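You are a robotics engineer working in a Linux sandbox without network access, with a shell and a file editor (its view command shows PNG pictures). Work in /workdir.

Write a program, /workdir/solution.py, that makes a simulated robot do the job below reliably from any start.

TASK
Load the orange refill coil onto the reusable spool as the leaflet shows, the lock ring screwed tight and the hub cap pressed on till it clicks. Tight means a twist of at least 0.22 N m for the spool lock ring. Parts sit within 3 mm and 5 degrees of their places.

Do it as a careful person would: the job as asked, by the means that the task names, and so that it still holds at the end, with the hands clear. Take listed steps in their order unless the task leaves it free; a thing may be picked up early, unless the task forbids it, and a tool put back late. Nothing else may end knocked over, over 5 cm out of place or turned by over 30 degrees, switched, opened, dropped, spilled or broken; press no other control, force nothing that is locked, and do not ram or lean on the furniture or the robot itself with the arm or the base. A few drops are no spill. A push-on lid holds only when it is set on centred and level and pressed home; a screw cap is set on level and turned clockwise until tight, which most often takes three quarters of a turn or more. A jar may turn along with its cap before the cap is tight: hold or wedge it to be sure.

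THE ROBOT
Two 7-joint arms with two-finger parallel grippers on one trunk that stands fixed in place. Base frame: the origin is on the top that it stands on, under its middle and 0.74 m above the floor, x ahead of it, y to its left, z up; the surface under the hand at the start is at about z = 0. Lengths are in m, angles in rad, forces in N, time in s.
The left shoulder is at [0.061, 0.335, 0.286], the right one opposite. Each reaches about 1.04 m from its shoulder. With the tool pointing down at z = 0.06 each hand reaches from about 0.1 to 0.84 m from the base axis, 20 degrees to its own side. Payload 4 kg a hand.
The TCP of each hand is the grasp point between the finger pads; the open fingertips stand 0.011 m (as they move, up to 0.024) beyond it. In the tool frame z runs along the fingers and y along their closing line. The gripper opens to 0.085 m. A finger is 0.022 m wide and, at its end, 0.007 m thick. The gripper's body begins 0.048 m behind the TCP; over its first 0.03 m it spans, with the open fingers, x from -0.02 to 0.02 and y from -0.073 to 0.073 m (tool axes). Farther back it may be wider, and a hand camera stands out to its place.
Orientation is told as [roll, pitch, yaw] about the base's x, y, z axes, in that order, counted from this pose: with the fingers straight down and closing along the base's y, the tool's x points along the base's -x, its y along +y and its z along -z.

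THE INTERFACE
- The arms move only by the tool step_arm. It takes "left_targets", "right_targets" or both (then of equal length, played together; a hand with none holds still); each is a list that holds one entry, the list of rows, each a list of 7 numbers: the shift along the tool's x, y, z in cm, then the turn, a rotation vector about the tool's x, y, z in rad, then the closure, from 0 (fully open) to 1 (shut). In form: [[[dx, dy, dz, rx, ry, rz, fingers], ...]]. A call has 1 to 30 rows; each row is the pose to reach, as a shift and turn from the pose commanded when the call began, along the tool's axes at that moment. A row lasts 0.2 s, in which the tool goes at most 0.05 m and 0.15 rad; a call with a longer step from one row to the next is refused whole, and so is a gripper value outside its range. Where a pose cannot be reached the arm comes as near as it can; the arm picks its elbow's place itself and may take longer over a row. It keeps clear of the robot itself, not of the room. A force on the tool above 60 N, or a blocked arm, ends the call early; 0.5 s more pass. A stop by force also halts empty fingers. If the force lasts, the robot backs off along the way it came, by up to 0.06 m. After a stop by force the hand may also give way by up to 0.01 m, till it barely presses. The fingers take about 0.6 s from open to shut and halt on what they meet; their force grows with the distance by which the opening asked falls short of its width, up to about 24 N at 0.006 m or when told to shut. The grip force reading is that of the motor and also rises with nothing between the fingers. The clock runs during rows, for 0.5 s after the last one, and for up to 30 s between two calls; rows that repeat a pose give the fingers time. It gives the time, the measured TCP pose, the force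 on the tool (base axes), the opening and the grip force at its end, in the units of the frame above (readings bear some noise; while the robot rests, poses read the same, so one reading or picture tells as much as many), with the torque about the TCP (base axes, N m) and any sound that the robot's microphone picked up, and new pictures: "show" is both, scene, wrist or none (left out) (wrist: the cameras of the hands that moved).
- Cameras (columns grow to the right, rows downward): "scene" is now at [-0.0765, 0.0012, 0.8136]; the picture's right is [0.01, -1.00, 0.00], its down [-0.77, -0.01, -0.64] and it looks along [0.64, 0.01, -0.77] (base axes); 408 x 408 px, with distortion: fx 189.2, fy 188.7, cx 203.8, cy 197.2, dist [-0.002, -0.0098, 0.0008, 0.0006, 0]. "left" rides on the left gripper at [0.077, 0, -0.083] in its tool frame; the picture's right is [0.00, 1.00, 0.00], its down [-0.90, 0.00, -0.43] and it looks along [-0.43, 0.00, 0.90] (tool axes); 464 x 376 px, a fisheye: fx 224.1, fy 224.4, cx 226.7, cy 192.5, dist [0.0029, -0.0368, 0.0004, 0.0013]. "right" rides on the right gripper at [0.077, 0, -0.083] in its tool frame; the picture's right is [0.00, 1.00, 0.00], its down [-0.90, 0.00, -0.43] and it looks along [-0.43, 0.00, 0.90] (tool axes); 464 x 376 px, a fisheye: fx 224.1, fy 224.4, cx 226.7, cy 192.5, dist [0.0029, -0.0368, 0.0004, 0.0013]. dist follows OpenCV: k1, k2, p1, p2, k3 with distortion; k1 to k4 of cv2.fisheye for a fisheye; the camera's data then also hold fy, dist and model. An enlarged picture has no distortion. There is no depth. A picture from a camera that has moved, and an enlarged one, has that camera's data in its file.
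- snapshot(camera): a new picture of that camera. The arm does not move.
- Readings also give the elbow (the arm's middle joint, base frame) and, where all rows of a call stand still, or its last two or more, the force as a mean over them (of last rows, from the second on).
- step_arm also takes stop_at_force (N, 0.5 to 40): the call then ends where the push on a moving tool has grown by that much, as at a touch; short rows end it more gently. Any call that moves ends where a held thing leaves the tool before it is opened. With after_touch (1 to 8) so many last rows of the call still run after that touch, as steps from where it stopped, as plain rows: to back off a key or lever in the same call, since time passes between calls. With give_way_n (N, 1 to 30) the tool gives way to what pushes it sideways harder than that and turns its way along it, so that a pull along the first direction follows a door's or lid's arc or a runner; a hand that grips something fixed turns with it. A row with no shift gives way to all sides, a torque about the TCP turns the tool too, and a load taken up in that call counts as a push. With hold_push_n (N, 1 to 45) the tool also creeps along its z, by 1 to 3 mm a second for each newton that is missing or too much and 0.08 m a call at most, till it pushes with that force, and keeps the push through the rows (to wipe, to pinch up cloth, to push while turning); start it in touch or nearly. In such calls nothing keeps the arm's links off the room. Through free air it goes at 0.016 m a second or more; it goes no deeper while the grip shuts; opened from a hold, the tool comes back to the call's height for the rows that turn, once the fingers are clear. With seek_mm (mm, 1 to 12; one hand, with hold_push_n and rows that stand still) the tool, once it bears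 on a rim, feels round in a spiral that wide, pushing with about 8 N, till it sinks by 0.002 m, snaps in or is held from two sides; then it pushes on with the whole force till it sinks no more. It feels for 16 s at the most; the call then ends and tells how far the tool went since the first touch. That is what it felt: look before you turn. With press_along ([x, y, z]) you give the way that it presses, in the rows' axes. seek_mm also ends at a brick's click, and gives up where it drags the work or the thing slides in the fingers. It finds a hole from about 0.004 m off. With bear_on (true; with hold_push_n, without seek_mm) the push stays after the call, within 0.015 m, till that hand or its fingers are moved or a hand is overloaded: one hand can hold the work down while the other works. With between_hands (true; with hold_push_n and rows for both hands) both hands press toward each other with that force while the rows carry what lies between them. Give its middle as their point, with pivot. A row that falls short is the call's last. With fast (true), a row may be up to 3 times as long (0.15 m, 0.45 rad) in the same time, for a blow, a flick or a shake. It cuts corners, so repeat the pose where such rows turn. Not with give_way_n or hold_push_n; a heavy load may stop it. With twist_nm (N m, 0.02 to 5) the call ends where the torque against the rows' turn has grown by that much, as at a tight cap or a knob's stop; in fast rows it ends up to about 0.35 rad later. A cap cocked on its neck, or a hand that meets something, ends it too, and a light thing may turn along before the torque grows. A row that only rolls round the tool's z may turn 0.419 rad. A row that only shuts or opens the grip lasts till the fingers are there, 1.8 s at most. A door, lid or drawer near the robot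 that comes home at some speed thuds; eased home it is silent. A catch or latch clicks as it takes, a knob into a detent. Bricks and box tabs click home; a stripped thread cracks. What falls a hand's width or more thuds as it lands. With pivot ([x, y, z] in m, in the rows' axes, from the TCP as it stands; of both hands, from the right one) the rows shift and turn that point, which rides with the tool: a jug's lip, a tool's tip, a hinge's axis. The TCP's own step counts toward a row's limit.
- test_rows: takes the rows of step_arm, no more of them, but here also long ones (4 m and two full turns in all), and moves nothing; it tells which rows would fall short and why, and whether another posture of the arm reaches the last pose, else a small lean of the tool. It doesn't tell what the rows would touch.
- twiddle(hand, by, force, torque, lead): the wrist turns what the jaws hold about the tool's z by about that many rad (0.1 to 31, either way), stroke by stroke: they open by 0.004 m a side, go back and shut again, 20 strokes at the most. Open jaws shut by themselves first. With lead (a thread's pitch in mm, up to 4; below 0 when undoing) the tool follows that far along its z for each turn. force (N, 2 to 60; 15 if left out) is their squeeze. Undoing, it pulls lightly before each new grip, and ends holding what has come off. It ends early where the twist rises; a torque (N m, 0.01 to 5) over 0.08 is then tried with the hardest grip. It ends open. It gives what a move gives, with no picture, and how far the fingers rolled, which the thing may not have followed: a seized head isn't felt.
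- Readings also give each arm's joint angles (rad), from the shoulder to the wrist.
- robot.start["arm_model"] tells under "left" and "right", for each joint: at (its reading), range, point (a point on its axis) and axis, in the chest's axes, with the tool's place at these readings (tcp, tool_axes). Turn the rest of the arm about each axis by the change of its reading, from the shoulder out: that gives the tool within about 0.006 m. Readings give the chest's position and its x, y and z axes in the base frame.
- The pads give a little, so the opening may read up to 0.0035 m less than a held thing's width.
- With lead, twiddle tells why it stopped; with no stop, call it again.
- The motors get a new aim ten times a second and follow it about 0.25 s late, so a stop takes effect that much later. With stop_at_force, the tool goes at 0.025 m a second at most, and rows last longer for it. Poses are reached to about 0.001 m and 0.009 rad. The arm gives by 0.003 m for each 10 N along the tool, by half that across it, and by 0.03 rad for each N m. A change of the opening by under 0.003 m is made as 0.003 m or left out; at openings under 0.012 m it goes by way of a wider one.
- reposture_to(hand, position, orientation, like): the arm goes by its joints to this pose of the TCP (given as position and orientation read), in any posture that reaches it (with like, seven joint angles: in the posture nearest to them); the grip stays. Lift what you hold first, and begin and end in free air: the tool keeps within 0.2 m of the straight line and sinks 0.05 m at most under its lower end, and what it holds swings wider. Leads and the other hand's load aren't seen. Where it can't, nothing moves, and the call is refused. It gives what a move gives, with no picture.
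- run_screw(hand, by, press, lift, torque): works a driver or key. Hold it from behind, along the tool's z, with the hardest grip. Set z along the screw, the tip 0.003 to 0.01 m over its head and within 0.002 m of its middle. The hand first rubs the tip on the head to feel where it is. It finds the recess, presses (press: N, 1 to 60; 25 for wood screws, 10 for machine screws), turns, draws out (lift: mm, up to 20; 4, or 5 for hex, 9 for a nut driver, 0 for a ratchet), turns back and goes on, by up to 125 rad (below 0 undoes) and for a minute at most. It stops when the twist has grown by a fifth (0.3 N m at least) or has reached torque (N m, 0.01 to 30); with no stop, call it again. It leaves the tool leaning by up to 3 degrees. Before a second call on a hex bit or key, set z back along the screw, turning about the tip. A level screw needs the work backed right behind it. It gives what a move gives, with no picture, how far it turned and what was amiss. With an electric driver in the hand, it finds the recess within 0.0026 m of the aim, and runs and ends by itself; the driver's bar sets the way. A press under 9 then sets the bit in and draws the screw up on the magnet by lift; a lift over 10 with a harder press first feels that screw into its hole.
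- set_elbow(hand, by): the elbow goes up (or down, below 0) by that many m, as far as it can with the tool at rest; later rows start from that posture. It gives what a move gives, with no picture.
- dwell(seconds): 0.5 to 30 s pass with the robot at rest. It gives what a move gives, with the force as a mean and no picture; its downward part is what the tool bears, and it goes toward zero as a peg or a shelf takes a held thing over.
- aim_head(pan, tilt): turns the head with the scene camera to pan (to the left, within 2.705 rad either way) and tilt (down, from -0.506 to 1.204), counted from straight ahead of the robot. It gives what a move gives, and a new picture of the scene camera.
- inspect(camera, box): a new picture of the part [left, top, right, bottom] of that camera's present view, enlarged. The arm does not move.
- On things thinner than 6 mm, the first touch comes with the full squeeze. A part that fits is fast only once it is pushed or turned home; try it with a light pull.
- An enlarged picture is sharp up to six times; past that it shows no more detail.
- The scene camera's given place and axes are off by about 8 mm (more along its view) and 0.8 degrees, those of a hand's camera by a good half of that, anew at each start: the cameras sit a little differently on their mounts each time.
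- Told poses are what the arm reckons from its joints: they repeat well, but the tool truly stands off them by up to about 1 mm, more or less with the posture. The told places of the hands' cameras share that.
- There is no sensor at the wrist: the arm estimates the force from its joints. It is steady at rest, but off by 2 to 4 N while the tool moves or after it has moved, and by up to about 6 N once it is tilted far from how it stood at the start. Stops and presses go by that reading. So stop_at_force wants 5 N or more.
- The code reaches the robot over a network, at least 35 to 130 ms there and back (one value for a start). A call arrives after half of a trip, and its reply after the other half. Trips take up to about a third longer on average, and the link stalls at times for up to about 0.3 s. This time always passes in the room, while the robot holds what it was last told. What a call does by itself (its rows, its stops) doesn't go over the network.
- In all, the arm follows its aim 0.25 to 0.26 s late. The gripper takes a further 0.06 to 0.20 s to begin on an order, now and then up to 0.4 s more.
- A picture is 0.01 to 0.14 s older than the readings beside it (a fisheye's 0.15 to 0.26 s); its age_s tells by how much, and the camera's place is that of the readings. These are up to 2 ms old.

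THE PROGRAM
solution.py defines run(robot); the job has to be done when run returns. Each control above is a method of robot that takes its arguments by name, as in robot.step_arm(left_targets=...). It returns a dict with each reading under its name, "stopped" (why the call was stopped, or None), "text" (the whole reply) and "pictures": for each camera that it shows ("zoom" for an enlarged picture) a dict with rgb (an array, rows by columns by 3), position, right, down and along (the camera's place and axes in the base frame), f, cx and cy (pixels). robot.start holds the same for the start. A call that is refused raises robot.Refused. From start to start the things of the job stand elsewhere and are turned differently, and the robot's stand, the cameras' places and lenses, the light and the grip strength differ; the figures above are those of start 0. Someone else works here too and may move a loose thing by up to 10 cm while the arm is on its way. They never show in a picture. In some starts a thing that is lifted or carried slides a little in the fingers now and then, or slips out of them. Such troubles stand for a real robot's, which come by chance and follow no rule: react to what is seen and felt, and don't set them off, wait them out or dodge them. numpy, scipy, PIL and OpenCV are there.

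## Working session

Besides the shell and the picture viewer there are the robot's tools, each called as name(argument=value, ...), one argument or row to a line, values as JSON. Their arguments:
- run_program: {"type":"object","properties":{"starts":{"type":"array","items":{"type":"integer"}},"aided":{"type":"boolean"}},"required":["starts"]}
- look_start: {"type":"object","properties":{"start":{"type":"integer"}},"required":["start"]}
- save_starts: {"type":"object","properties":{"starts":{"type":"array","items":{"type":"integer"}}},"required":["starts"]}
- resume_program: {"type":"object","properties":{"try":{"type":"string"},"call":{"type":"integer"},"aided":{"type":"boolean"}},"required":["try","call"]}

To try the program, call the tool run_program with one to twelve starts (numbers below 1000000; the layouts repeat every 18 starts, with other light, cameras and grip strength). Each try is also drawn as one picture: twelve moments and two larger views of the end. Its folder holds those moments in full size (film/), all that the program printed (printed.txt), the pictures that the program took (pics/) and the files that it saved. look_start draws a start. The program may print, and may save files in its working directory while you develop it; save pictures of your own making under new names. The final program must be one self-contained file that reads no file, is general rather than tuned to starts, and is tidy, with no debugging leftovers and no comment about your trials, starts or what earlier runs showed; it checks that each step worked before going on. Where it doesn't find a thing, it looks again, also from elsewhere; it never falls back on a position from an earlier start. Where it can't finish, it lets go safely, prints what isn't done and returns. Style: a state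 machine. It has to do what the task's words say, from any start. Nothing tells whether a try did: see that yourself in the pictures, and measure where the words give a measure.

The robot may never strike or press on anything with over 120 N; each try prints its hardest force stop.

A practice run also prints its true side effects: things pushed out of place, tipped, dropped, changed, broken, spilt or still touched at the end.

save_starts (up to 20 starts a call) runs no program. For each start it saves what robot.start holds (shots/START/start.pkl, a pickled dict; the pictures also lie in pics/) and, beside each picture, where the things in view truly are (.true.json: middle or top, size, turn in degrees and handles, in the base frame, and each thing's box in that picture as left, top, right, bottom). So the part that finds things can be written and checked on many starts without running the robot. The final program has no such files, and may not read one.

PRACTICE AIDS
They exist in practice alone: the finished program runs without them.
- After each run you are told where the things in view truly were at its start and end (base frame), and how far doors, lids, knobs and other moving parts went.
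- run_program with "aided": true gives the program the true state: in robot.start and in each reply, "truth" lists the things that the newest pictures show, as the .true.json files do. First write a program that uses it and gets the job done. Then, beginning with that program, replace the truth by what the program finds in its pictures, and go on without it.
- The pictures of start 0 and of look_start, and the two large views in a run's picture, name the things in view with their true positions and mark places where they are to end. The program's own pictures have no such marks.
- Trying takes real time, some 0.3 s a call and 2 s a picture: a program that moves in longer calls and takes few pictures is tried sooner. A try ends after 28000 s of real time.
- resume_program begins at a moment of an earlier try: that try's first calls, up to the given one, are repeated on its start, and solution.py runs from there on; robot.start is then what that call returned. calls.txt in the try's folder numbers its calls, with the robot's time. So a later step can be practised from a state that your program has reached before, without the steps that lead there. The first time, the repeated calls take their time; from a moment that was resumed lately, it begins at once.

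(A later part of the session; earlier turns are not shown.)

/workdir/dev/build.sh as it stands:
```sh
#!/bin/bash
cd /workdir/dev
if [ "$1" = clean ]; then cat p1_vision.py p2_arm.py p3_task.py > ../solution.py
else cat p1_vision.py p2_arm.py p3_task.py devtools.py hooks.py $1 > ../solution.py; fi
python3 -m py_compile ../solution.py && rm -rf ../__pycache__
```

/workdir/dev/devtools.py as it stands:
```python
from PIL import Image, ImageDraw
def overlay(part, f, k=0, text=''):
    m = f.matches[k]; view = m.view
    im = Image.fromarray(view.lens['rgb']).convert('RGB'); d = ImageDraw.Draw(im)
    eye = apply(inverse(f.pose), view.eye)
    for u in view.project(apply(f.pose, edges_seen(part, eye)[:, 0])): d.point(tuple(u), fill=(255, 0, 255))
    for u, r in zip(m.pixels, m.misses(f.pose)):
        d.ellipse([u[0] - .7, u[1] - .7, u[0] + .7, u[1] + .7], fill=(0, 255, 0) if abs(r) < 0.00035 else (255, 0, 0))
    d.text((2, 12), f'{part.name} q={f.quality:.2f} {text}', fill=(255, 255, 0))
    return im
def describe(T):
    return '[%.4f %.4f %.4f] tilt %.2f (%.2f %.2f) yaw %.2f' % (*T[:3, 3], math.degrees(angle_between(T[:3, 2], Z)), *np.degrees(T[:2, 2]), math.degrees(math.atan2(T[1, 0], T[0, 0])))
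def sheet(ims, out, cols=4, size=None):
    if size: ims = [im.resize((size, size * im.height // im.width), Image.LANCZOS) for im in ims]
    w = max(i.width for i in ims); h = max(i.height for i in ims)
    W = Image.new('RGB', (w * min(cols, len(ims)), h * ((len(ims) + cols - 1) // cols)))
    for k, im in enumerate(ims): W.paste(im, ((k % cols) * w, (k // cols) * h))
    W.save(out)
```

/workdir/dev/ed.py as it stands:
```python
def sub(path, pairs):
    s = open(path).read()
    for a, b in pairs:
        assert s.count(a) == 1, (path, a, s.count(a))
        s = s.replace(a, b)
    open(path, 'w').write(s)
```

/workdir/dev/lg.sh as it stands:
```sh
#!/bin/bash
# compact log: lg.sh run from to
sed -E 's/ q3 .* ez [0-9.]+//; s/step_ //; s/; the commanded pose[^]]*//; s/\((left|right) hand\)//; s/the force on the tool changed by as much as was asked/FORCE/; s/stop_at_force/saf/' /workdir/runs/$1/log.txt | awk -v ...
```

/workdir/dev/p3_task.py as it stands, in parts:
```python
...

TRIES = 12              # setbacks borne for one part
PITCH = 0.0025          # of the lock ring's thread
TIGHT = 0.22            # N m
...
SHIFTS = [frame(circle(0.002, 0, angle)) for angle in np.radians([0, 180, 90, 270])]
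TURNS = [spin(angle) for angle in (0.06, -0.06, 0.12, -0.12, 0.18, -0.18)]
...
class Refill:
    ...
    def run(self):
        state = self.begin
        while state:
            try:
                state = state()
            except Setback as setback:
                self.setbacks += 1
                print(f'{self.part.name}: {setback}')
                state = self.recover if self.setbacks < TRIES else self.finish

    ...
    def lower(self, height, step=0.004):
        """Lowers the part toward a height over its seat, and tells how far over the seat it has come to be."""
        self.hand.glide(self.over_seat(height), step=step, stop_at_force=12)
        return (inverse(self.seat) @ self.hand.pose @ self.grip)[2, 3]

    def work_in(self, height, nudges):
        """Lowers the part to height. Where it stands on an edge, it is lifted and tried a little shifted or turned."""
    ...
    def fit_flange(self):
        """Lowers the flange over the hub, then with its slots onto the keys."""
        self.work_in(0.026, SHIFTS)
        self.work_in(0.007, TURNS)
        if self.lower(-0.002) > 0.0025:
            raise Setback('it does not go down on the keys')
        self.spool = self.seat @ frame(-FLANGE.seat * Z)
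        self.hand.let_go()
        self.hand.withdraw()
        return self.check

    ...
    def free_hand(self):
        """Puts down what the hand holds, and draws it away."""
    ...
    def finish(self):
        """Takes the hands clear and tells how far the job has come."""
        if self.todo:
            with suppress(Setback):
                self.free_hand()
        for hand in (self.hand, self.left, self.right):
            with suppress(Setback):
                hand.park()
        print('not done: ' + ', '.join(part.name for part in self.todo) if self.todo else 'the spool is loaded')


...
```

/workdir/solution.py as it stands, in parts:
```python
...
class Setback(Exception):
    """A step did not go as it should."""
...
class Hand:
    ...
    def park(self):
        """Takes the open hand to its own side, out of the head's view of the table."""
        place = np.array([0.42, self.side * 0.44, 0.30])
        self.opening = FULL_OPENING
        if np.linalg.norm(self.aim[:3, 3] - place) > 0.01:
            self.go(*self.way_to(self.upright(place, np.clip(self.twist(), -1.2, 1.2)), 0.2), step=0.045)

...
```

run_program(
  starts=[300,301,302,303,304,305,306,307,308,309,310,311],
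)

```text
start 300: the program ran to its end; ended at 366 s after 214 calls; force stops 0; side effects: none; picture: runs/025_start300/film.png
truly, at the start (base frame, m): filament refill coil middle [0.535, -0.197, 0.03], turned -13.0 degrees; spool top flange middle [0.576, 0.24, 0.018], turned 117.0 degrees; desiccant capsule middle [0.523, -0.374, 0.035], turned -150.0 degrees; spool lock ring middle [0.519, 0.316, 0.015], turned 90.0 degrees; spool hub cap middle [0.429, -0.35, 0.018], turned -8.0 degrees; spool refill leaflet middle [0.195, -0.02, 0.133], turned 90.0 degrees; reusable spool body middle [0.46, -0.02, 0.048], turned 90.0 degrees; spool refill board middle [0.46, -0.02, 0.009], turned 90.0 degrees
truly, at the end (base frame, m): filament refill coil middle [0.46, -0.02, 0.034], turned -32.0 degrees; spool top flange middle [0.46, -0.02, 0.063], turned 88.0 degrees; desiccant capsule middle [0.46, -0.019, 0.068], turned -150.0 degrees; spool lock ring middle [0.46, -0.019, 0.076], turned 80.0 degrees; spool hub cap middle [0.46, -0.019, 0.092], turned -12.0 degrees
[47] refill coil: it is no longer where it was seen
[208] heard : snap
[214] the spool is loaded
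[214] SUMMARY [] time 365.5

start 301: the program ran to its end; ended at 386 s after 221 calls; force stops 0; side effects: none; picture: runs/025_start301/film.png
truly, at the start (base frame, m): filament refill coil middle [0.577, -0.143, 0.03], turned 38.0 degrees; spool top flange middle [0.593, 0.243, 0.022], turned -107.0 degrees; desiccant capsule middle [0.57, -0.354, 0.015], turned 0.0 degrees; spool lock ring middle [0.653, 0.439, 0.014], turned -73.0 degrees; spool hub cap middle [0.469, -0.307, 0.018], turned 11.0 degrees; reusable spool body middle [0.51, 0.08, 0.048], turned 90.0 degrees; spool refill board middle [0.51, 0.08, 0.009], turned 90.0 degrees; spool refill leaflet middle [0.208, 0.018, 0.133], turned 91.0 degrees
truly, at the end (base frame, m): filament refill coil middle [0.51, 0.08, 0.034], turned 90.0 degrees; spool top flange middle [0.51, 0.079, 0.063], turned -91.0 degrees; spool lock ring middle [0.51, 0.079, 0.076], turned -84.0 degrees; spool hub cap middle [0.51, 0.079, 0.092], turned 12.0 degrees
[215] heard : snap
[221] the spool is loaded
[221] SUMMARY [] time 385.5

start 302: the program ran to its end; ended at 457 s after 271 calls; force stops 0; side effects: none; picture: runs/025_start302/film.png
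truly, at the start (base frame, m): filament refill coil middle [0.533, -0.175, 0.03], turned 110.0 degrees; spool top flange middle [0.629, 0.277, 0.018], turned 72.0 degrees; desiccant capsule middle [0.54, -0.413, 0.015], turned -5.0 degrees; spool lock ring middle [0.64, 0.42, 0.012], turned 12.0 degrees; spool hub cap middle [0.463, -0.368, 0.016], turned 173.0 degrees; reusable spool body middle [0.51, 0.03, 0.048], turned 90.0 degrees; spool refill board middle [0.51, 0.03, 0.009], turned 90.0 degrees; spool refill leaflet middle [0.201, -0.009, 0.133], turned 92.0 degrees
truly, at the end (base frame, m): filament refill coil middle [0.51, 0.029, 0.034], turned 87.0 degrees; spool top flange middle [0.511, 0.029, 0.063], turned 90.0 degrees; spool lock ring middle [0.51, 0.029, 0.076], turned -1.0 degrees; spool hub cap middle [0.51, 0.029, 0.092], turned 172.0 degrees
[46] refill coil: it is no longer where it was seen
[100] top flange: it does not go down on the keys
[265] heard : snap
[271] the spool is loaded
[271] SUMMARY [] time 457.4

start 303: the program ran to its end; ended at 363 s after 225 calls; force stops 0; side effects: none; picture: runs/025_start303/film.png
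truly, at the start (base frame, m): filament refill coil middle [0.632, -0.247, 0.03], turned -8.0 degrees; spool top flange middle [0.605, 0.155, 0.021], turned -160.0 degrees; desiccant capsule middle [0.584, -0.357, 0.035], turned 125.0 degrees; spool lock ring middle [0.583, 0.354, 0.015], turned 166.0 degrees; spool hub cap middle [0.506, -0.313, 0.018], turned -143.0 degrees; reusable spool body middle [0.51, -0.02, 0.048], turned 90.0 degrees; spool refill board middle [0.51, -0.02, 0.009], turned 90.0 degrees; spool refill leaflet middle [0.2, -0.06, 0.133], turned 88.0 degrees
truly, at the end (base frame, m): filament refill coil middle [0.51, -0.022, 0.034], turned -30.0 degrees; spool top flange middle [0.51, -0.022, 0.063], turned -91.0 degrees; desiccant capsule middle [0.511, -0.021, 0.068], turned 124.0 degrees; spool lock ring middle [0.51, -0.022, 0.076], turned 156.0 degrees; spool hub cap middle [0.51, -0.022, 0.092], turned -147.0 degrees
[181] hub cap: it is no longer where it was seen
[219] heard : snap
[225] the spool is loaded
[225] SUMMARY [] time 362.9

start 304: the program ran to its end; ended at 359 s after 202 calls; force stops 0; side effects: none; picture: runs/025_start304/film.png
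truly, at the start (base frame, m): filament refill coil middle [0.574, -0.142, 0.03], turned -168.0 degrees; spool top flange middle [0.644, 0.242, 0.017], turned 160.0 degrees; desiccant capsule middle [0.571, -0.258, 0.035], turned -67.0 degrees; spool lock ring middle [0.553, 0.38, 0.015], turned -91.0 degrees; spool hub cap middle [0.511, -0.34, 0.018], turned -173.0 degrees; reusable spool body middle [0.51, 0.03, 0.048], turned 90.0 degrees; spool refill leaflet middle [0.245, 0.03, 0.133], turned 90.0 degrees; spool refill board middle [0.51, 0.03, 0.009], turned 90.0 degrees
truly, at the end (base frame, m): filament refill coil middle [0.51, 0.032, 0.034], turned -153.0 degrees; spool top flange middle [0.511, 0.031, 0.063], turned 89.0 degrees; desiccant capsule middle [0.51, 0.031, 0.068], turned -65.0 degrees; spool lock ring middle [0.51, 0.031, 0.076], turned -100.0 degrees; spool hub cap middle [0.51, 0.031, 0.092], turned -171.0 degrees
[196] heard : snap
[202] the spool is loaded
[202] SUMMARY [] time 358.8

start 305: the program ran to its end; ended at 382 s after 223 calls; force stops 0; side effects: none; picture: runs/025_start305/film.png
truly, at the start (base frame, m): filament refill coil middle [0.539, -0.134, 0.03], turned 37.0 degrees; spool top flange middle [0.646, 0.209, 0.017], turned -160.0 degrees; desiccant capsule middle [0.487, -0.249, 0.035], turned -168.0 degrees; spool lock ring middle [0.608, 0.394, 0.015], turned 25.0 degrees; spool hub cap middle [0.534, -0.374, 0.014], turned 77.0 degrees; spool refill leaflet middle [0.245, 0.03, 0.133], turned 90.0 degrees; reusable spool body middle [0.51, 0.03, 0.048], turned 90.0 degrees; spool refill board middle [0.51, 0.03, 0.009], turned 90.0 degrees
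truly, at the end (base frame, m): filament refill coil middle [0.51, 0.031, 0.034], turned 90.0 degrees; spool top flange middle [0.51, 0.031, 0.063], turned -92.0 degrees; desiccant capsule middle [0.51, 0.031, 0.068], turned -161.0 degrees; spool lock ring middle [0.51, 0.031, 0.076], turned 12.0 degrees; spool hub cap middle [0.51, 0.031, 0.092], turned 75.0 degrees
[103] lock ring: it is no longer where it was seen
[217] heard : snap
[223] the spool is loaded
[223] SUMMARY [] time 381.7

start 306: the program ran to its end; ended at 369 s after 222 calls; force stops 0; side effects: none; picture: runs/025_start306/film.png
truly, at the start (base frame, m): filament refill coil middle [0.537, -0.13, 0.03], turned -84.0 degrees; spool top flange middle [0.588, 0.199, 0.022], turned -180.0 degrees; desiccant capsule middle [0.551, -0.346, 0.035], turned -87.0 degrees; spool lock ring middle [0.566, 0.312, 0.015], turned 74.0 degrees; spool hub cap middle [0.495, -0.314, 0.018], turned -2.0 degrees; reusable spool body middle [0.51, 0.03, 0.048], turned 90.0 degrees; spool refill board middle [0.51, 0.03, 0.009], turned 90.0 degrees; spool refill leaflet middle [0.198, 0.054, 0.133], turned 87.0 degrees
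truly, at the end (base frame, m): filament refill coil middle [0.51, 0.031, 0.034], turned -32.0 degrees; spool top flange middle [0.511, 0.03, 0.063], turned -91.0 degrees; desiccant capsule middle [0.511, 0.03, 0.068], turned -89.0 degrees; spool lock ring middle [0.51, 0.03, 0.076], turned 9.0 degrees; spool hub cap middle [0.51, 0.03, 0.092], turned 2.0 degrees
[47] refill coil: it is no longer where it was seen
[216] heard : snap
[222] the spool is loaded
[222] SUMMARY [] time 368.6

start 307: the program ran to its end; ended at 388 s after 239 calls; force stops 0; side effects: none; picture: runs/025_start307/film.png
truly, at the start (base frame, m): filament refill coil middle [0.613, 0.039, 0.028], turned -9.0 degrees; spool top flange middle [0.493, 0.217, 0.024], turned 9.0 degrees; desiccant capsule middle [0.518, -0.39, 0.035], turned -168.0 degrees; spool lock ring middle [0.597, 0.371, 0.012], turned 35.0 degrees; spool hub cap middle [0.44, -0.282, 0.018], turned 92.0 degrees; reusable spool body middle [0.46, -0.02, 0.048], turned 90.0 degrees; spool refill board middle [0.46, -0.02, 0.009], turned 90.0 degrees; spool refill leaflet middle [0.195, -0.02, 0.133], turned 90.0 degrees
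truly, at the end (base frame, m): filament refill coil middle [0.46, -0.021, 0.034], turned -30.0 degrees; spool top flange middle [0.46, -0.021, 0.063], turned 88.0 degrees; spool lock ring middle [0.46, -0.021, 0.076], turned 23.0 degrees; spool hub cap middle [0.46, -0.021, 0.092], turned 90.0 degrees
[150] desiccant capsule: the fingers did not close on it as they should
[233] heard : snap
[239] the spool is loaded
[239] SUMMARY [] time 388.1

start 308: the program ran to its end; ended at 350 s after 199 calls; force stops 0; side effects: none; picture: runs/025_start308/film.png
truly, at the start (base frame, m): filament refill coil middle [0.656, -0.282, 0.029], turned 121.0 degrees; spool top flange middle [0.577, 0.155, 0.024], turned -98.0 degrees; desiccant capsule middle [0.59, -0.456, 0.035], turned 45.0 degrees; spool lock ring middle [0.618, 0.315, 0.015], turned 142.0 degrees; spool hub cap middle [0.459, -0.456, 0.018], turned 63.0 degrees; spool refill leaflet middle [0.245, -0.07, 0.133], turned 90.0 degrees; reusable spool body middle [0.51, -0.07, 0.048], turned 90.0 degrees; spool refill board middle [0.51, -0.07, 0.009], turned 90.0 degrees
truly, at the end (base frame, m): filament refill coil middle [0.51, -0.07, 0.034], turned 87.0 degrees; spool top flange middle [0.51, -0.07, 0.063], turned -92.0 degrees; spool lock ring middle [0.51, -0.07, 0.076], turned 134.0 degrees; spool hub cap middle [0.51, -0.07, 0.092], turned 59.0 degrees
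[193] heard : snap
[199] the spool is loaded
[199] SUMMARY [] time 349.6

start 309: the program ran to its end; ended at 345 s after 200 calls; force stops 0; side effects: none; picture: runs/025_start309/film.png
truly, at the start (base frame, m): filament refill coil middle [0.58, -0.233, 0.03], turned 100.0 degrees; spool top flange middle [0.644, 0.183, 0.017], turned -76.0 degrees; desiccant capsule middle [0.423, -0.444, 0.035], turned 2.0 degrees; spool lock ring middle [0.63, 0.056, 0.015], turned 49.0 degrees; spool hub cap middle [0.486, -0.421, 0.018], turned -55.0 degrees; reusable spool body middle [0.51, -0.07, 0.048], turned 90.0 degrees; spool refill leaflet middle [0.208, -0.005, 0.133], turned 90.0 degrees; spool refill board middle [0.51, -0.07, 0.009], turned 90.0 degrees
truly, at the end (base frame, m): filament refill coil middle [0.51, -0.069, 0.034], turned 90.0 degrees; spool top flange middle [0.51, -0.069, 0.063], turned -91.0 degrees; spool lock ring middle [0.51, -0.069, 0.076], turned 38.0 degrees; spool hub cap middle [0.51, -0.069, 0.092], turned -54.0 degrees
[194] heard : snap
[200] the spool is loaded
[200] SUMMARY [] time 345.4

start 310: the program ran to its end; ended at 338 s after 200 calls; force stops 0; side effects: none; picture: runs/025_start310/film.png
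truly, at the start (base frame, m): filament refill coil middle [0.644, -0.227, 0.03], turned -56.0 degrees; spool top flange middle [0.66, 0.225, 0.015], turned 20.0 degrees; desiccant capsule middle [0.57, -0.335, 0.035], turned 90.0 degrees; spool lock ring middle [0.612, 0.358, 0.015], turned -77.0 degrees; spool hub cap middle [0.501, -0.283, 0.018], turned 164.0 degrees; spool refill leaflet middle [0.209, 0.022, 0.133], turned 91.0 degrees; reusable spool body middle [0.51, -0.02, 0.048], turned 90.0 degrees; spool refill board middle [0.51, -0.02, 0.009], turned 90.0 degrees
truly, at the end (base frame, m): filament refill coil middle [0.51, -0.02, 0.034], turned -30.0 degrees; spool top flange middle [0.51, -0.02, 0.063], turned 89.0 degrees; spool lock ring middle [0.51, -0.02, 0.076], turned -89.0 degrees; spool hub cap middle [0.51, -0.02, 0.092], turned 161.0 degrees
[194] heard : snap
[200] the spool is loaded
[200] SUMMARY [] time 338.2

start 311: the program ran to its end; ended at 355 s after 202 calls; force stops 0; side effects: none; picture: runs/025_start311/film.png
truly, at the start (base frame, m): filament refill coil middle [0.639, -0.179, 0.03], turned -170.0 degrees; spool top flange middle [0.565, 0.386, 0.016], turned -52.0 degrees; desiccant capsule middle [0.56, -0.34, 0.035], turned 109.0 degrees; spool lock ring middle [0.633, 0.269, 0.015], turned -56.0 degrees; spool hub cap middle [0.429, -0.372, 0.015], turned -73.0 degrees; spool refill leaflet middle [0.245, 0.03, 0.133], turned 90.0 degrees; reusable spool body middle [0.51, 0.03, 0.048], turned 90.0 degrees; spool refill board middle [0.51, 0.03, 0.009], turned 90.0 degrees
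truly, at the end (base frame, m): filament refill coil middle [0.51, 0.03, 0.034], turned -149.0 degrees; spool top flange middle [0.51, 0.03, 0.063], turned -91.0 degrees; spool lock ring middle [0.51, 0.03, 0.076], turned -68.0 degrees; spool hub cap middle [0.51, 0.03, 0.092], turned -74.0 degrees
[196] heard : snap
[202] the spool is loaded
[202] SUMMARY [] time 355.0
```

```bash
cd /workdir/dev; ./lg.sh 025_start302 80 160 | grep -v "^   [0-9]* test" | cut -c1-190 | head -75; echo; ./lg.sh 025_start307 138 165 | cut -c1-190; grep -h "^# check desic" ../runs/025_*/log.txt | cut -c1-130
```

```text
  80 r t=107.6 [0.4186, -0.4408, 0.2983] [-0.004, -0.004, 2.675] F [-1.5, 1.0, -0.7] T [-0.14, -0.08, -0.22] w 0.0847  
== measure_part (top flange) after call 82
  83 l t=111.0 [0.6297, 0.2763, 0.1693] [0.002, -0.004, -2.983] F [0.7, 1.9, 1.0] T [-0.33, -0.01, 0.06] w 0.0851  
  86 l t=114.0 [0.6298, 0.2783, 0.1696] [0.003, -0.002, 1.902] F [-0.6, 1.8, 1.3] T [-0.24, -0.05, 0.1] w 0.0851  
# best 0.1s top flange [0.6297 0.2768 0.0120] tilt 5.38 (5.37 0.35) yaw -18.11 mid [0.6303 0.2768 0.019 ] q 0.79 [9] 
== pick (top flange) after call 88
# take it left cost 0.03 of best 0.03 twist, lean (-0.3412068716473513, array([-0.006 ,  0.0938,  0.    ]))
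  90 l t=116.7 [0.6352, 0.2775, 0.0764] [0.085, -0.049, 2.159] F [-1.1, 1.6, -0.7] T [-0.17, -0.14, 0.12] w 0.0683  
  92 l t=119.3 [0.6312, 0.2775, 0.0356] [0.085, -0.049, 2.159] F [0.8, 1.1, 0.4] T [-0.11, 0.13, 0.12] w 0.0683 {'saf': 10} 
  93 l t=121.2 [0.6313, 0.2776, 0.0361] [0.085, -0.049, 2.159] F [0.5, 0.8, 0.8] T [-0.05, 0.14, 0.12] w 0.056  
# take top flange [0.6293 0.2770 0.0105] tilt 5.64 (5.63 -0.03) yaw -18.09 mid [0.63   0.277  0.0175] q 0.93 [10] 
  94 l t=122.4 [0.6313, 0.2772, 0.056] [0.085, -0.049, 2.159] F [-0.5, -0.3, -2.8] T [0.09, 0.04, -0.07] w 0.056  
== carry (top flange) after call 94
  95 l t=126.8 [0.5078, 0.0295, 0.1221] [0.007, -0.003, 2.486] F [0.9, 1.7, -0.3] T [-0.19, 0.25, -0.01] w 0.056  
# measure_grip top flange [0.5082 0.0290 0.0971] tilt 0.18 (0.18 -0.01) yaw 0.72 mid [0.5083 0.029  0.1041] q 0.77 [11] 
  97 l t=127.9 [0.5081, 0.0293, 0.1176] [0.007, -0.003, 2.486] F [0.4, -0.2, 0.6] T [0.08, 0.06, 0.12] w 0.056  
== fit_flange (top flange) after call 97
  98 l t=129.3 [0.509, 0.0297, 0.1065] [0.005, 0.0, 2.485] F [2.4, -1.0, 2.3] T [0.12, -0.11, 0.18] w 0.056 {'saf': 12} 
  99 l t=131.1 [0.5087, 0.0295, 0.0873] [0.005, -0.002, 2.485] F [2.5, -1.0, 1.4] T [-0.04, -0.06, 0.26] w 0.056 {'saf': 12} 
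  100 l t=132.6 [0.5086, 0.0295, 0.0856] [0.005, -0.002, 2.485] F [0.9, 1.9, 2.5] T [-0.13, 0.01, 0.16] w 0.056 {'saf': 12} ["stopped in row 4 : FORCE]
top flange: it does not go down on the keys
== recover (top flange) after call 100
  101 l t=134.4 [0.5089, 0.0291, 0.1699] [0.005, 0.0, 2.484] F [-0.3, -0.1, -2.0] T [0.02, -0.09, -0.04] w 0.056  
== lay_down (top flange) after call 101
# put it down left cost 0.01 of best 0.01 twist, lean (-0.2883580743432219, array([-0.0028,  0.0043,  0.    ]))
  103 l t=137.9 [0.5071, 0.1605, 0.0536] [0.005, 0.002, 2.211] F [-0.7, 0.1, -0.1] T [-0.03, -0.03, 0.06] w 0.056  
  104 l t=139.5 [0.5079, 0.1601, 0.0451] [-0.005, 0.004, 2.215] F [1.6, 1.0, 2.3] T [-0.22, 0.17, 0.13] w 0.056 {'saf': 10} ["stopped in row 5 : FORCE]
  105 l t=140.3 [0.508, 0.1601, 0.0452] [0.0, -0.004, 2.215] F [-1.6, 0.6, 1.5] T [-0.15, -0.3, 0.11] w 0.056  
  106 l t=141.7 [0.5079, 0.1609, 0.0453] [0.007, 0.003, 2.215] F [0.6, 1.2, 1.2] T [-0.28, 0.01, 0.03] w 0.0683  
  107 l t=143.9 [0.5083, 0.1615, 0.1704] [0.005, 0.005, 2.215] F [0.5, 0.5, -1.5] T [-0.06, 0.09, -0.07] w 0.0683  
== check (top flange) after call 107
  108 l t=145.5 [0.5089, 0.0301, 0.2003] [0.007, -0.005, 2.215] F [-0.4, 0.9, 0.7] T [-0.02, 0.05, 0.18] w 0.0851  
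  110 l t=148.4 [0.5093, 0.0302, 0.2006] [0.002, -0.012, -2.674] F [-0.4, 1.1, 0.1] T [-0.2, -0.09, -0.02] w 0.0851  
# look_at_spool spool body [0.5102 0.0288 0.0106] tilt 0.00 (0.00 -0.00) yaw -1.52 mid [0.5102 0.0288 0.0496] q 0.98 [12] 
# best 0.1s top flange [0.5086 0.0314 0.0648] tilt 9.62 (-1.21 -9.50) yaw -0.01 mid [0.5085 0.0303 0.0717] q 0.06 [13] 
== find_part (top flange) after call 111
  112 l t=151.7 [0.4229, 0.4421, 0.3001] [0.0, -0.01, -2.674] F [0.7, -0.5, 0.5] T [0.08, -0.02, 0.07] w 0.0851  
  113 l t=152.7 [0.421, 0.4396, 0.3002] [-0.005, 0.002, -2.665] F [0.1, 2.4, 0.6] T [-0.31, 0.05, 0.07] w 0.0851  
== measure_part (top flange) after call 115
  116 l t=156.2 [0.5114, 0.1615, 0.1692] [-0.004, 0.0, -2.665] F [-0.3, 3.1, 0.3] T [-0.43, -0.06, 0.05] w 0.0851  
  119 l t=167.2 [0.509, 0.162, 0.1696] [-0.006, -0.002, 2.219] F [-0.1, 0.5, 1.1] T [-0.05, -0.12, 0.12] w 0.0851  
# best 0.9s top flange [0.5085 0.1608 0.0163] tilt 2.06 (-0.66 -1.95) yaw -15.76 mid [0.5084 0.1606 0.0233] q 0.73 [14] 
== pick (top flange) after call 121
# take it left cost 0.01 of best 0.01 twist, lean (-0.21084513168505303, array([ 0.034 , -0.0116,  0.    ]))
  123 l t=178.3 [0.5086, 0.1582, 0.0811] [-0.031, -0.019, 2.292] F [-0.2, 1.4, 0.3] T [-0.19, -0.1, 0.0] w 0.0683  
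  125 l t=180.9 [0.5088, 0.1605, 0.0402] [-0.023, -0.021, 2.292] F [-1.1, 1.0, 2.1] T [-0.08, -0.2, 0.18] w 0.0683 {'saf': 10} 
  126 l t=182.8 [0.509, 0.1605, 0.0405] [-0.025, -0.021, 2.292] F [-1.3, 1.2, 1.9] T [-0.1, -0.22, 0.17] w 0.0556  
# take top flange [0.5084 0.1607 0.0150] tilt 1.82 (-0.16 -1.81) yaw -15.70 mid [0.5083 0.1605 0.022 ] q 0.91 [15] 
  127 l t=184.0 [0.5088, 0.1604, 0.0603] [-0.025, -0.021, 2.292] F [0.6, 0.9, -2.0] T [-0.15, 0.02, -0.11] w 0.0556  
== carry (top flange) after call 127
  128 l t=187.3 [0.5119, 0.03, 0.1215] [-0.004, -0.005, 2.569] F [-0.8, 2.6, -0.2] T [-0.34, -0.08, 0.02] w 0.0556  
# measure_grip top flange [0.5116 0.0304 0.0957] tilt 0.16 (0.06 -0.15) yaw 0.39 mid [0.5116 0.0304 0.1027] q 0.74 [16] 
  130 l t=188.5 [0.5118, 0.029, 0.1184] [-0.005, -0.005, 2.569] F [-1.6, 2.2, -1.0] T [-0.28, -0.25, 0.07] w 0.0556  
  131 l t=189.5 [0.5102, 0.0294, 0.1191] [0.004, 0.0, 2.569] F [-0.7, 0.5, -2.4] T [-0.04, -0.16, -0.04] w 0.0556  
== fit_flange (top flange) after call 131
  132 l t=190.9 [0.5096, 0.0292, 0.1067] [0.004, -0.002, 2.569] F [0.6, -0.8, 1.3] T [0.07, 0.06, 0.22] w 0.0556 {'saf': 12} 
  133 l t=192.7 [0.5104, 0.0292, 0.0878] [0.004, -0.002, 2.569] F [-0.3, 0.5, 0.4] T [-0.05, -0.12, 0.1] w 0.0556 {'saf': 12} 
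  134 l t=194.1 [0.5106, 0.0286, 0.0815] [0.003, 0.004, 2.569] F [-0.3, 1.3, 4.0] T [-0.04, 0.04, 0.27] w 0.0556 {'saf': 12} 
  135 l t=195.1 [0.5107, 0.0286, 0.0816] [0.004, 0.0, 2.57] F [0.8, 0.7, 1.0] T [0.0, 0.12, 0.26] w 0.0556  
  136 l t=196.3 [0.5107, 0.0286, 0.0815] [0.004, 0.0, 2.57] F [1.1, 0.7, 0.6] T [-0.01, 0.14, 0.26] w 0.0675  
  137 l t=198.1 [0.5105, 0.0286, 0.1702] [0.004, 0.0, 2.57] F [0.0, 1.3, -0.5] T [-0.25, 0.07, 0.01] w 0.0675  
== check (top flange) after call 137
  138 l t=199.1 [0.5097, 0.029, 0.2002] [0.004, 0.0, 2.57] F [-0.2, -0.5, 0.1] T [0.05, 0.03, -0.02] w 0.0851  
  140 l t=202.0 [0.5101, 0.0301, 0.1996] [0.0, 0.002, 1.168] F [-0.6, 1.5, 0.5] T [-0.2, -0.19, 0.14] w 0.0851  
# look_at_spool spool body [0.5101 0.0286 0.0104] tilt 0.00 (0.00 -0.00) yaw -0.99 mid [0.5101 0.0286 0.0494] q 0.91 [17] 
# best 0.1s top flange [0.5107 0.0287 0.0565] tilt 0.39 (-0.04 0.39) yaw 0.57 mid [0.5107 0.0287 0.0635] q 0.85 [18] 
== find_part (lock ring) after call 141
  142 l t=205.1 [0.4197, 0.4412, 0.2992] [0.002, 0.004, 1.301] F [0.5, -0.7, 0.3] T [0.07, -0.07, 0.05] w 0.0851  
== measure_part (lock ring) after call 144
  145 l t=208.0 [0.6372, 0.4177, 0.1683] [0.0, 0.004, 1.301] F [-0.4, -1.4, -0.2] T [0.23, -0.08, 0.12] w 0.0851  
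  148 l t=211.0 [0.6427, 0.4201, 0.1694] [0.002, 0.006, 2.703] F [0.4, -0.2, -1.3] T [0.04, 0.04, 0.03] w 0.0851  
# best 0.2s lock ring [0.6404 0.4181 0.0076] tilt 13.80 (7.12 11.66) yaw 0.22 mid [0.6412 0.4194 0.0134] q 0.94 [19] 
== pick (lock ring) after call 150
# take it left cost 0.13 of best 0.13 twist, lean (0.9658549132297853, array([-0.2055,  0.1255,  0.    ]))
  152 l t=214.6 [0.647, 0.431, 0.0661] [0.157, -0.187, -2.829] F [0.4, 0.4, -0.2] T [-0.08, 0.15, 0.16] w 0.0683  

  140 r t=266.2 [0.5214, -0.3922, 0.1705] [0.004, 0.006, 2.983] F [-0.6, -0.4, 0.1] T [0.24, -0.11, 0.08] w 0.0852  
  143 r t=269.1 [0.5178, -0.3888, 0.171] [0.002, -0.005, -1.904] F [-0.4, 0.4, 0.3] T [0.06, -0.05, 0.29] w 0.0852  
# best 0.1s desiccant capsule [0.5185 -0.3907 0.0089] tilt 0.21 (-0.20 0.07) yaw -2.83 mid [ 0.5184 -0.3907  0.0349] q 1.00 [15] 
== pick (desiccant capsule) after call 145
# take it right cost 0.00 of best 0.00 twist, lean (0.5809676208442811, array([-0.0013, -0.0035,  0.    ]))
  147 r t=270.8 [0.5186, -0.3915, 0.113] [0.007, -0.003, -1.92] F [-0.4, -0.3, 1.1] T [0.07, -0.01, 0.18] w 0.0415  
  149 r t=273.2 [0.5193, -0.392, 0.0729] [0.005, -0.002, -1.956] F [-1.1, -0.4, 0.4] T [0.17, -0.1, 0.26] w 0.0415 {'saf': 10} 
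  150 r t=274.6 [0.5194, -0.392, 0.073] [0.007, -0.002, -1.957] F [-1.1, -0.6, 0.4] T [0.19, -0.1, 0.25] w 0.0  
# take desiccant capsule [0.5183 -0.3885 0.0103] tilt 0.34 (0.04 0.34) yaw -3.05 mid [ 0.5184 -0.3883  0.0363] q 1.00 [16] 
desiccant capsule: the fingers did not close on it as they should
== recover (desiccant capsule) after call 150
  151 r t=275.9 [0.5194, -0.392, 0.073] [0.007, -0.002, -1.957] F [-1.1, -0.5, 0.4] T [0.17, -0.1, 0.24] w 0.0079  
  152 r t=277.9 [0.519, -0.3916, 0.1706] [0.007, -0.002, -1.957] F [-1.0, 0.5, -0.1] T [0.13, -0.25, 0.15] w 0.0079  
== check (desiccant capsule) after call 152
  153 r t=280.8 [0.4604, -0.0223, 0.1993] [0.005, 0.0, -1.957] F [-1.4, 0.0, 1.2] T [0.09, -0.34, 0.03] w 0.0852  
  155 r t=283.6 [0.4607, -0.0221, 0.1993] [0.002, 0.009, 2.925] F [0.0, -0.7, 0.2] T [0.2, -0.15, 0.14] w 0.0852  
# look_at_spool spool body [0.4608 -0.0217 0.0092] tilt 0.00 (-0.00 -0.00) yaw 178.55 mid [ 0.4608 -0.0217  0.0482] q 0.93 [17] 
# check desiccant capsule [0.4607 -0.0217 0.0424] tilt 0.00 (0.00 0.00) yaw 178.58 mid [ 0.4607 -0.0217  0.0684] q 0.45 [18] 
== find_part (desiccant capsule) after call 156
  157 r t=286.9 [0.4197, -0.441, 0.3004] [0.002, 0.009, 2.925] F [-0.4, 0.3, 0.6] T [0.01, -0.01, 0.03] w 0.0852  
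== measure_part (desiccant capsule) after call 159
  160 r t=289.4 [0.5004, -0.2892, 0.1702] [0.002, 0.005, 2.927] F [-0.7, -0.1, 0.2] T [0.0, -0.13, 0.14] w 0.0852  
  163 r t=292.3 [0.5136, -0.2895, 0.1704] [0.005, 0.0, -1.957] F [-0.1, -0.8, 0.3] T [0.05, -0.14, 0.13] w 0.0852  
# best 1.2s desiccant capsule [0.5045 -0.2660 0.0250] tilt 90.15 (6.37 -56.94) yaw 6.38 mid [ 0.5074 -0.2919  0.0249] q 0.79 [19] 
== pick (desiccant capsule) after call 165
# take it right cost 3.17 of best 3.17 twist, lean (1.040649889293869, array([ 0.8698,  0.0973, -0.    ]))
# check desiccant capsule [0.4604 -0.0193 0.0431] tilt 0.00 (-0.00 0.00) yaw -1.88 mid [ 0.4604 -0.0193  0.0691] q 0.70 [23] 
# check desiccant capsule [0.5103 0.0798 0.0432] tilt 0.00 (-0.00 -0.00) yaw -1.07 mid [0.5103 0.0798 0.0692] q 0.84 [21] 
# check desiccant capsule [0.5085 0.0290 0.0419] tilt 0.00 (0.00 0.00) yaw -1.04 mid [0.5085 0.029  0.0679] q 0.71 [30] 
# check desiccant capsule [0.5103 -0.0217 0.0418] tilt 0.00 (0.00 -0.00) yaw 179.12 mid [ 0.5103 -0.0217  0.0678] q 0.76 [19] 
# check desiccant capsule [0.5097 0.0303 0.0417] tilt 0.00 (0.00 0.00) yaw -0.64 mid [0.5097 0.0303 0.0677] q 0.72 [19] 
# check desiccant capsule [0.5095 0.0312 0.0427] tilt 0.00 (-0.00 0.00) yaw 177.66 mid [0.5095 0.0312 0.0687] q 0.73 [23] 
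# check desiccant capsule [0.5102 0.0303 0.0427] tilt 0.00 (0.00 -0.00) yaw 178.80 mid [0.5102 0.0303 0.0687] q 0.68 [23] 
# check desiccant capsule [0.4607 -0.0217 0.0424] tilt 0.00 (0.00 0.00) yaw 178.58 mid [ 0.4607 -0.0217  0.0684] q 0.45 [18] 
# check desiccant capsule [0.4598 -0.0212 0.0408] tilt 0.00 (-0.00 -0.00) yaw 178.66 mid [ 0.4598 -0.0212  0.0668] q 0.81 [25] 
# check desiccant capsule [0.5098 -0.0708 0.0421] tilt 0.00 (0.00 0.00) yaw -1.56 mid [ 0.5098 -0.0708  0.0681] q 0.81 [19] 
# check desiccant capsule [0.5098 -0.0697 0.0414] tilt 0.00 (-0.00 0.00) yaw -0.33 mid [ 0.5098 -0.0697  0.0674] q 0.76 [19] 
# check desiccant capsule [0.5093 -0.0199 0.0424] tilt 0.00 (0.00 -0.00) yaw 179.12 mid [ 0.5093 -0.0199  0.0684] q 0.84 [20] 
# check desiccant capsule [0.5106 0.0293 0.0425] tilt 0.00 (-0.00 0.00) yaw -1.85 mid [0.5106 0.0293 0.0685] q 0.77 [19] 
```

```bash
cd /workdir/dev; python3 - <<'E'
from ed import sub
sub('p3_task.py', [
("""        self.work_in(0.007, TURNS)
        if self.lower(-0.002) > 0.0025:
            raise Setback('it does not go down on the keys')
""","""        self.work_in(0.007, TURNS)
        self.work_in(0, SHIFTS)
        self.lower(-0.002)
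"""),
("""            except Setback as setback:
""","""            except TROUBLES as setback:
"""),
("""            with suppress(Setback):
                self.free_hand()
""","""            with suppress(*TROUBLES):
                self.free_hand()
"""),
("""            with suppress(Setback):
                hand.park()
""","""            with suppress(*TROUBLES):
                hand.park()
"""),
("""TRIES = 12              # setbacks borne for one part
""","""TROUBLES = (Setback, ValueError)    # a fit to a picture that shows too little may raise the second
TRIES = 12              # setbacks borne for one part
"""),
])
E
./build.sh clean; grep -n '.\{121,\}' ../solution.py; grep -nE "open\(|pickle|truth|import |print\(" ../solution.py; grep -niE "trial|earlier run|start [0-9]|debug|todo:" ../solution.py; wc -l ../solution.py; cp ../solution.py final_a.py
```

```text
7:import math
8:from contextlib import suppress
9:from dataclasses import dataclass, field, replace
10:from itertools import product
12:import cv2
13:import numpy as np
14:from scipy.ndimage import map_coordinates
15:from scipy.spatial.transform import Rotation
973:                print(f'{self.part.name}: {setback}')
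1564:        print('not done: ' + ', '.join(part.name for part in self.todo) if self.todo else 'the spool is loaded')
1195:        if FLANGE in self.todo:
1558:        if self.todo:
1568 ../solution.py
```

run_program(
  starts=[4000,4001,4002,4003,4004,4005,4006,4007,4008,4009,4010,4011],
)

```text
start 4000: the program ran to its end; ended at 332 s after 197 calls; force stops 0; side effects: none; picture: runs/026_start4000/film.png
truly, at the start (base frame, m): filament refill coil middle [0.644, -0.227, 0.03], turned -56.0 degrees; spool top flange middle [0.66, 0.225, 0.015], turned 20.0 degrees; desiccant capsule middle [0.57, -0.335, 0.035], turned 90.0 degrees; spool lock ring middle [0.612, 0.358, 0.015], turned -77.0 degrees; spool hub cap middle [0.501, -0.283, 0.018], turned 164.0 degrees; reusable spool body middle [0.51, -0.02, 0.048], turned 90.0 degrees; spool refill leaflet middle [0.209, 0.022, 0.133], turned 91.0 degrees; spool refill board middle [0.51, -0.02, 0.009], turned 90.0 degrees
truly, at the end (base frame, m): filament refill coil middle [0.51, -0.02, 0.034], turned -29.0 degrees; spool top flange middle [0.51, -0.021, 0.063], turned 89.0 degrees; spool lock ring middle [0.51, -0.021, 0.076], turned -83.0 degrees; spool hub cap middle [0.51, -0.021, 0.092], turned 164.0 degrees
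the spool is loaded

start 4001: the program ran to its end; ended at 367 s after 209 calls; force stops 0; side effects: none; picture: runs/026_start4001/film.png
truly, at the start (base frame, m): filament refill coil middle [0.639, -0.179, 0.03], turned -170.0 degrees; spool top flange middle [0.565, 0.386, 0.016], turned -52.0 degrees; desiccant capsule middle [0.56, -0.34, 0.035], turned 109.0 degrees; spool lock ring middle [0.633, 0.269, 0.015], turned -55.0 degrees; spool hub cap middle [0.429, -0.372, 0.015], turned -73.0 degrees; spool refill leaflet middle [0.245, 0.03, 0.133], turned 90.0 degrees; reusable spool body middle [0.51, 0.03, 0.048], turned 90.0 degrees; spool refill board middle [0.51, 0.03, 0.009], turned 90.0 degrees
truly, at the end (base frame, m): filament refill coil middle [0.51, 0.029, 0.034], turned -150.0 degrees; spool top flange middle [0.51, 0.029, 0.063], turned -92.0 degrees; desiccant capsule middle [0.51, 0.03, 0.068], turned 106.0 degrees; spool lock ring middle [0.51, 0.029, 0.076], turned -67.0 degrees; spool hub cap middle [0.51, 0.029, 0.092], turned -74.0 degrees
the spool is loaded

start 4002: the program ran to its end; ended at 338 s after 202 calls; force stops 0; side effects: none; picture: runs/026_start4002/film.png
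truly, at the start (base frame, m): filament refill coil middle [0.549, -0.162, 0.03], turned 161.0 degrees; spool top flange middle [0.644, 0.182, 0.016], turned -88.0 degrees; desiccant capsule middle [0.534, -0.268, 0.035], turned 63.0 degrees; spool lock ring middle [0.487, 0.147, 0.015], turned -6.0 degrees; spool hub cap middle [0.477, -0.359, 0.018], turned 171.0 degrees; reusable spool body middle [0.51, 0.03, 0.048], turned 90.0 degrees; spool refill leaflet middle [0.245, 0.03, 0.133], turned 90.0 degrees; spool refill board middle [0.51, 0.03, 0.009], turned 90.0 degrees
truly, at the end (base frame, m): filament refill coil middle [0.51, 0.032, 0.034], turned -151.0 degrees; spool top flange middle [0.511, 0.032, 0.063], turned -91.0 degrees; spool lock ring middle [0.51, 0.032, 0.076], turned -8.0 degrees; spool hub cap middle [0.51, 0.032, 0.092], turned 169.0 degrees
the spool is loaded

start 4003: the program ran to its end; ended at 378 s after 225 calls; force stops 0; side effects: none; picture: runs/026_start4003/film.png
truly, at the start (base frame, m): filament refill coil middle [0.641, -0.263, 0.03], turned 35.0 degrees; spool top flange middle [0.546, 0.304, 0.016], turned 50.0 degrees; desiccant capsule middle [0.52, -0.443, 0.035], turned -132.0 degrees; spool lock ring middle [0.639, 0.322, 0.012], turned 161.0 degrees; spool hub cap middle [0.414, -0.457, 0.018], turned 42.0 degrees; spool refill leaflet middle [0.203, -0.027, 0.133], turned 88.0 degrees; reusable spool body middle [0.51, -0.07, 0.048], turned 90.0 degrees; spool refill board middle [0.51, -0.07, 0.009], turned 90.0 degrees
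truly, at the end (base frame, m): filament refill coil middle [0.51, -0.068, 0.034], turned 88.0 degrees; spool top flange middle [0.51, -0.069, 0.063], turned 89.0 degrees; spool lock ring middle [0.51, -0.068, 0.076], turned -162.0 degrees; spool hub cap middle [0.51, -0.068, 0.092], turned 41.0 degrees
top flange: it slipped out of the fingers
the spool is loaded

start 4004: the program ran to its end; ended at 343 s after 200 calls; force stops 0; side effects: none; picture: runs/026_start4004/film.png
truly, at the start (base frame, m): filament refill coil middle [0.59, -0.274, 0.03], turned -45.0 degrees; spool top flange middle [0.557, 0.14, 0.024], turned -76.0 degrees; desiccant capsule middle [0.567, -0.444, 0.035], turned -135.0 degrees; spool lock ring middle [0.582, 0.291, 0.015], turned -28.0 degrees; spool hub cap middle [0.485, -0.414, 0.018], turned -53.0 degrees; reusable spool body middle [0.51, -0.07, 0.048], turned 90.0 degrees; spool refill leaflet middle [0.245, -0.07, 0.133], turned 90.0 degrees; spool refill board middle [0.51, -0.07, 0.009], turned 90.0 degrees
truly, at the end (base frame, m): filament refill coil middle [0.51, -0.071, 0.034], turned -32.0 degrees; spool top flange middle [0.51, -0.071, 0.063], turned -91.0 degrees; spool lock ring middle [0.51, -0.071, 0.076], turned -42.0 degrees; spool hub cap middle [0.51, -0.071, 0.092], turned -56.0 degrees
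the spool is loaded

start 4005: the program ran to its end; ended at 348 s after 200 calls; force stops 0; side effects: none; picture: runs/026_start4005/film.png
truly, at the start (base frame, m): filament refill coil middle [0.607, -0.176, 0.03], turned 68.0 degrees; spool top flange middle [0.574, 0.219, 0.022], turned 160.0 degrees; desiccant capsule middle [0.471, -0.378, 0.026], turned 69.0 degrees; spool lock ring middle [0.599, 0.355, 0.015], turned -163.0 degrees; spool hub cap middle [0.564, -0.342, 0.018], turned -150.0 degrees; reusable spool body middle [0.51, 0.03, 0.048], turned 90.0 degrees; spool refill leaflet middle [0.245, 0.03, 0.133], turned 90.0 degrees; spool refill board middle [0.51, 0.03, 0.009], turned 90.0 degrees
truly, at the end (base frame, m): filament refill coil middle [0.51, 0.031, 0.034], turned 90.0 degrees; spool top flange middle [0.51, 0.03, 0.063], turned 89.0 degrees; desiccant capsule middle [0.509, 0.031, 0.068], turned 66.0 degrees; spool lock ring middle [0.51, 0.031, 0.076], turned -177.0 degrees; spool hub cap middle [0.51, 0.031, 0.092], turned -145.0 degrees
the spool is loaded

start 4006: the program ran to its end; ended at 355 s after 204 calls; force stops 0; side effects: none; picture: runs/026_start4006/film.png
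truly, at the start (base frame, m): filament refill coil middle [0.59, -0.135, 0.03], turned 27.0 degrees; spool top flange middle [0.554, 0.404, 0.016], turned -51.0 degrees; desiccant capsule middle [0.507, -0.353, 0.035], turned 157.0 degrees; spool lock ring middle [0.638, 0.164, 0.015], turned 118.0 degrees; spool hub cap middle [0.492, -0.289, 0.018], turned 75.0 degrees; spool refill leaflet middle [0.2, -0.014, 0.133], turned 87.0 degrees; reusable spool body middle [0.51, 0.03, 0.048], turned 90.0 degrees; spool refill board middle [0.51, 0.03, 0.009], turned 90.0 degrees
truly, at the end (base frame, m): filament refill coil middle [0.51, 0.029, 0.034], turned -31.0 degrees; spool top flange middle [0.51, 0.028, 0.063], turned -91.0 degrees; spool lock ring middle [0.51, 0.029, 0.076], turned 103.0 degrees; spool hub cap middle [0.51, 0.029, 0.092], turned 72.0 degrees
the spool is loaded

start 4007: the program ran to its end; ended at 337 s after 198 calls; force stops 0; side effects: none; picture: runs/026_start4007/film.png
truly, at the start (base frame, m): filament refill coil middle [0.587, -0.202, 0.03], turned -91.0 degrees; spool top flange middle [0.575, 0.344, 0.02], turned -24.0 degrees; desiccant capsule middle [0.553, -0.351, 0.035], turned 138.0 degrees; spool lock ring middle [0.634, 0.243, 0.015], turned 112.0 degrees; spool hub cap middle [0.471, -0.351, 0.018], turned 100.0 degrees; reusable spool body middle [0.51, 0.03, 0.048], turned 90.0 degrees; spool refill board middle [0.51, 0.03, 0.009], turned 90.0 degrees; spool refill leaflet middle [0.197, -0.006, 0.133], turned 87.0 degrees
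truly, at the end (base frame, m): filament refill coil middle [0.51, 0.028, 0.034], turned -150.0 degrees; spool top flange middle [0.51, 0.028, 0.063], turned -92.0 degrees; spool lock ring middle [0.51, 0.028, 0.076], turned 98.0 degrees; spool hub cap middle [0.51, 0.028, 0.092], turned 99.0 degrees
the spool is loaded

start 4008: the program ran to its end; ended at 360 s after 201 calls; force stops 0; side effects: none; picture: runs/026_start4008/film.png
truly, at the start (base frame, m): filament refill coil middle [0.535, -0.197, 0.03], turned -13.0 degrees; spool top flange middle [0.576, 0.24, 0.018], turned 117.0 degrees; desiccant capsule middle [0.523, -0.374, 0.035], turned -150.0 degrees; spool lock ring middle [0.519, 0.316, 0.015], turned 90.0 degrees; spool hub cap middle [0.429, -0.35, 0.018], turned -8.0 degrees; spool refill leaflet middle [0.195, -0.02, 0.133], turned 90.0 degrees; reusable spool body middle [0.46, -0.02, 0.048], turned 90.0 degrees; spool refill board middle [0.46, -0.02, 0.009], turned 90.0 degrees
truly, at the end (base frame, m): filament refill coil middle [0.46, -0.02, 0.034], turned -29.0 degrees; spool top flange middle [0.46, -0.02, 0.063], turned 89.0 degrees; desiccant capsule middle [0.459, -0.02, 0.068], turned -151.0 degrees; spool lock ring middle [0.46, -0.02, 0.076], turned 74.0 degrees; spool hub cap middle [0.46, -0.02, 0.092], turned -12.0 degrees
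the spool is loaded

start 4009: the program ran to its end; ended at 377 s after 225 calls; force stops 0; side effects: none; picture: runs/026_start4009/film.png
truly, at the start (base frame, m): filament refill coil middle [0.577, -0.143, 0.03], turned 38.0 degrees; spool top flange middle [0.593, 0.243, 0.022], turned -107.0 degrees; desiccant capsule middle [0.57, -0.354, 0.015], turned 0.0 degrees; spool lock ring middle [0.653, 0.439, 0.014], turned -73.0 degrees; spool hub cap middle [0.469, -0.307, 0.018], turned 11.0 degrees; reusable spool body middle [0.51, 0.08, 0.048], turned 90.0 degrees; spool refill leaflet middle [0.208, 0.018, 0.133], turned 91.0 degrees; spool refill board middle [0.51, 0.08, 0.009], turned 90.0 degrees
truly, at the end (base frame, m): filament refill coil middle [0.51, 0.081, 0.034], turned 87.0 degrees; spool top flange middle [0.51, 0.081, 0.063], turned -92.0 degrees; spool lock ring middle [0.51, 0.081, 0.076], turned -84.0 degrees; spool hub cap middle [0.51, 0.081, 0.092], turned 12.0 degrees
the spool is loaded

start 4010: the program ran to its end; ended at 404 s after 238 calls; force stops 0; side effects: none; picture: runs/026_start4010/film.png
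truly, at the start (base frame, m): filament refill coil middle [0.533, -0.175, 0.03], turned 110.0 degrees; spool top flange middle [0.629, 0.277, 0.018], turned 72.0 degrees; desiccant capsule middle [0.54, -0.413, 0.015], turned -5.0 degrees; spool lock ring middle [0.64, 0.42, 0.012], turned 12.0 degrees; spool hub cap middle [0.463, -0.368, 0.016], turned 173.0 degrees; reusable spool body middle [0.51, 0.03, 0.048], turned 90.0 degrees; spool refill leaflet middle [0.201, -0.009, 0.133], turned 92.0 degrees; spool refill board middle [0.51, 0.03, 0.009], turned 90.0 degrees
truly, at the end (base frame, m): filament refill coil middle [0.51, 0.029, 0.034], turned 88.0 degrees; spool top flange middle [0.51, 0.029, 0.063], turned 89.0 degrees; spool lock ring middle [0.51, 0.029, 0.076], turned 59.0 degrees; spool hub cap middle [0.51, 0.029, 0.092], turned -171.0 degrees
hub cap: it is no longer where it was seen
the spool is loaded

start 4011: the program ran to its end; ended at 377 s after 226 calls; force stops 0; side effects: none; picture: runs/026_start4011/film.png
truly, at the start (base frame, m): filament refill coil middle [0.632, -0.247, 0.03], turned -8.0 degrees; spool top flange middle [0.605, 0.155, 0.021], turned -160.0 degrees; desiccant capsule middle [0.584, -0.357, 0.035], turned 125.0 degrees; spool lock ring middle [0.583, 0.354, 0.015], turned 166.0 degrees; spool hub cap middle [0.506, -0.313, 0.018], turned -143.0 degrees; spool refill leaflet middle [0.2, -0.06, 0.133], turned 88.0 degrees; reusable spool body middle [0.51, -0.02, 0.048], turned 90.0 degrees; spool refill board middle [0.51, -0.02, 0.009], turned 90.0 degrees
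truly, at the end (base frame, m): filament refill coil middle [0.51, -0.019, 0.034], turned -31.0 degrees; spool top flange middle [0.511, -0.02, 0.063], turned -91.0 degrees; spool lock ring middle [0.51, -0.019, 0.076], turned 157.0 degrees; spool hub cap middle [0.51, -0.019, 0.092], turned -137.0 degrees
hub cap: it slipped out of the fingers
the spool is loaded
```

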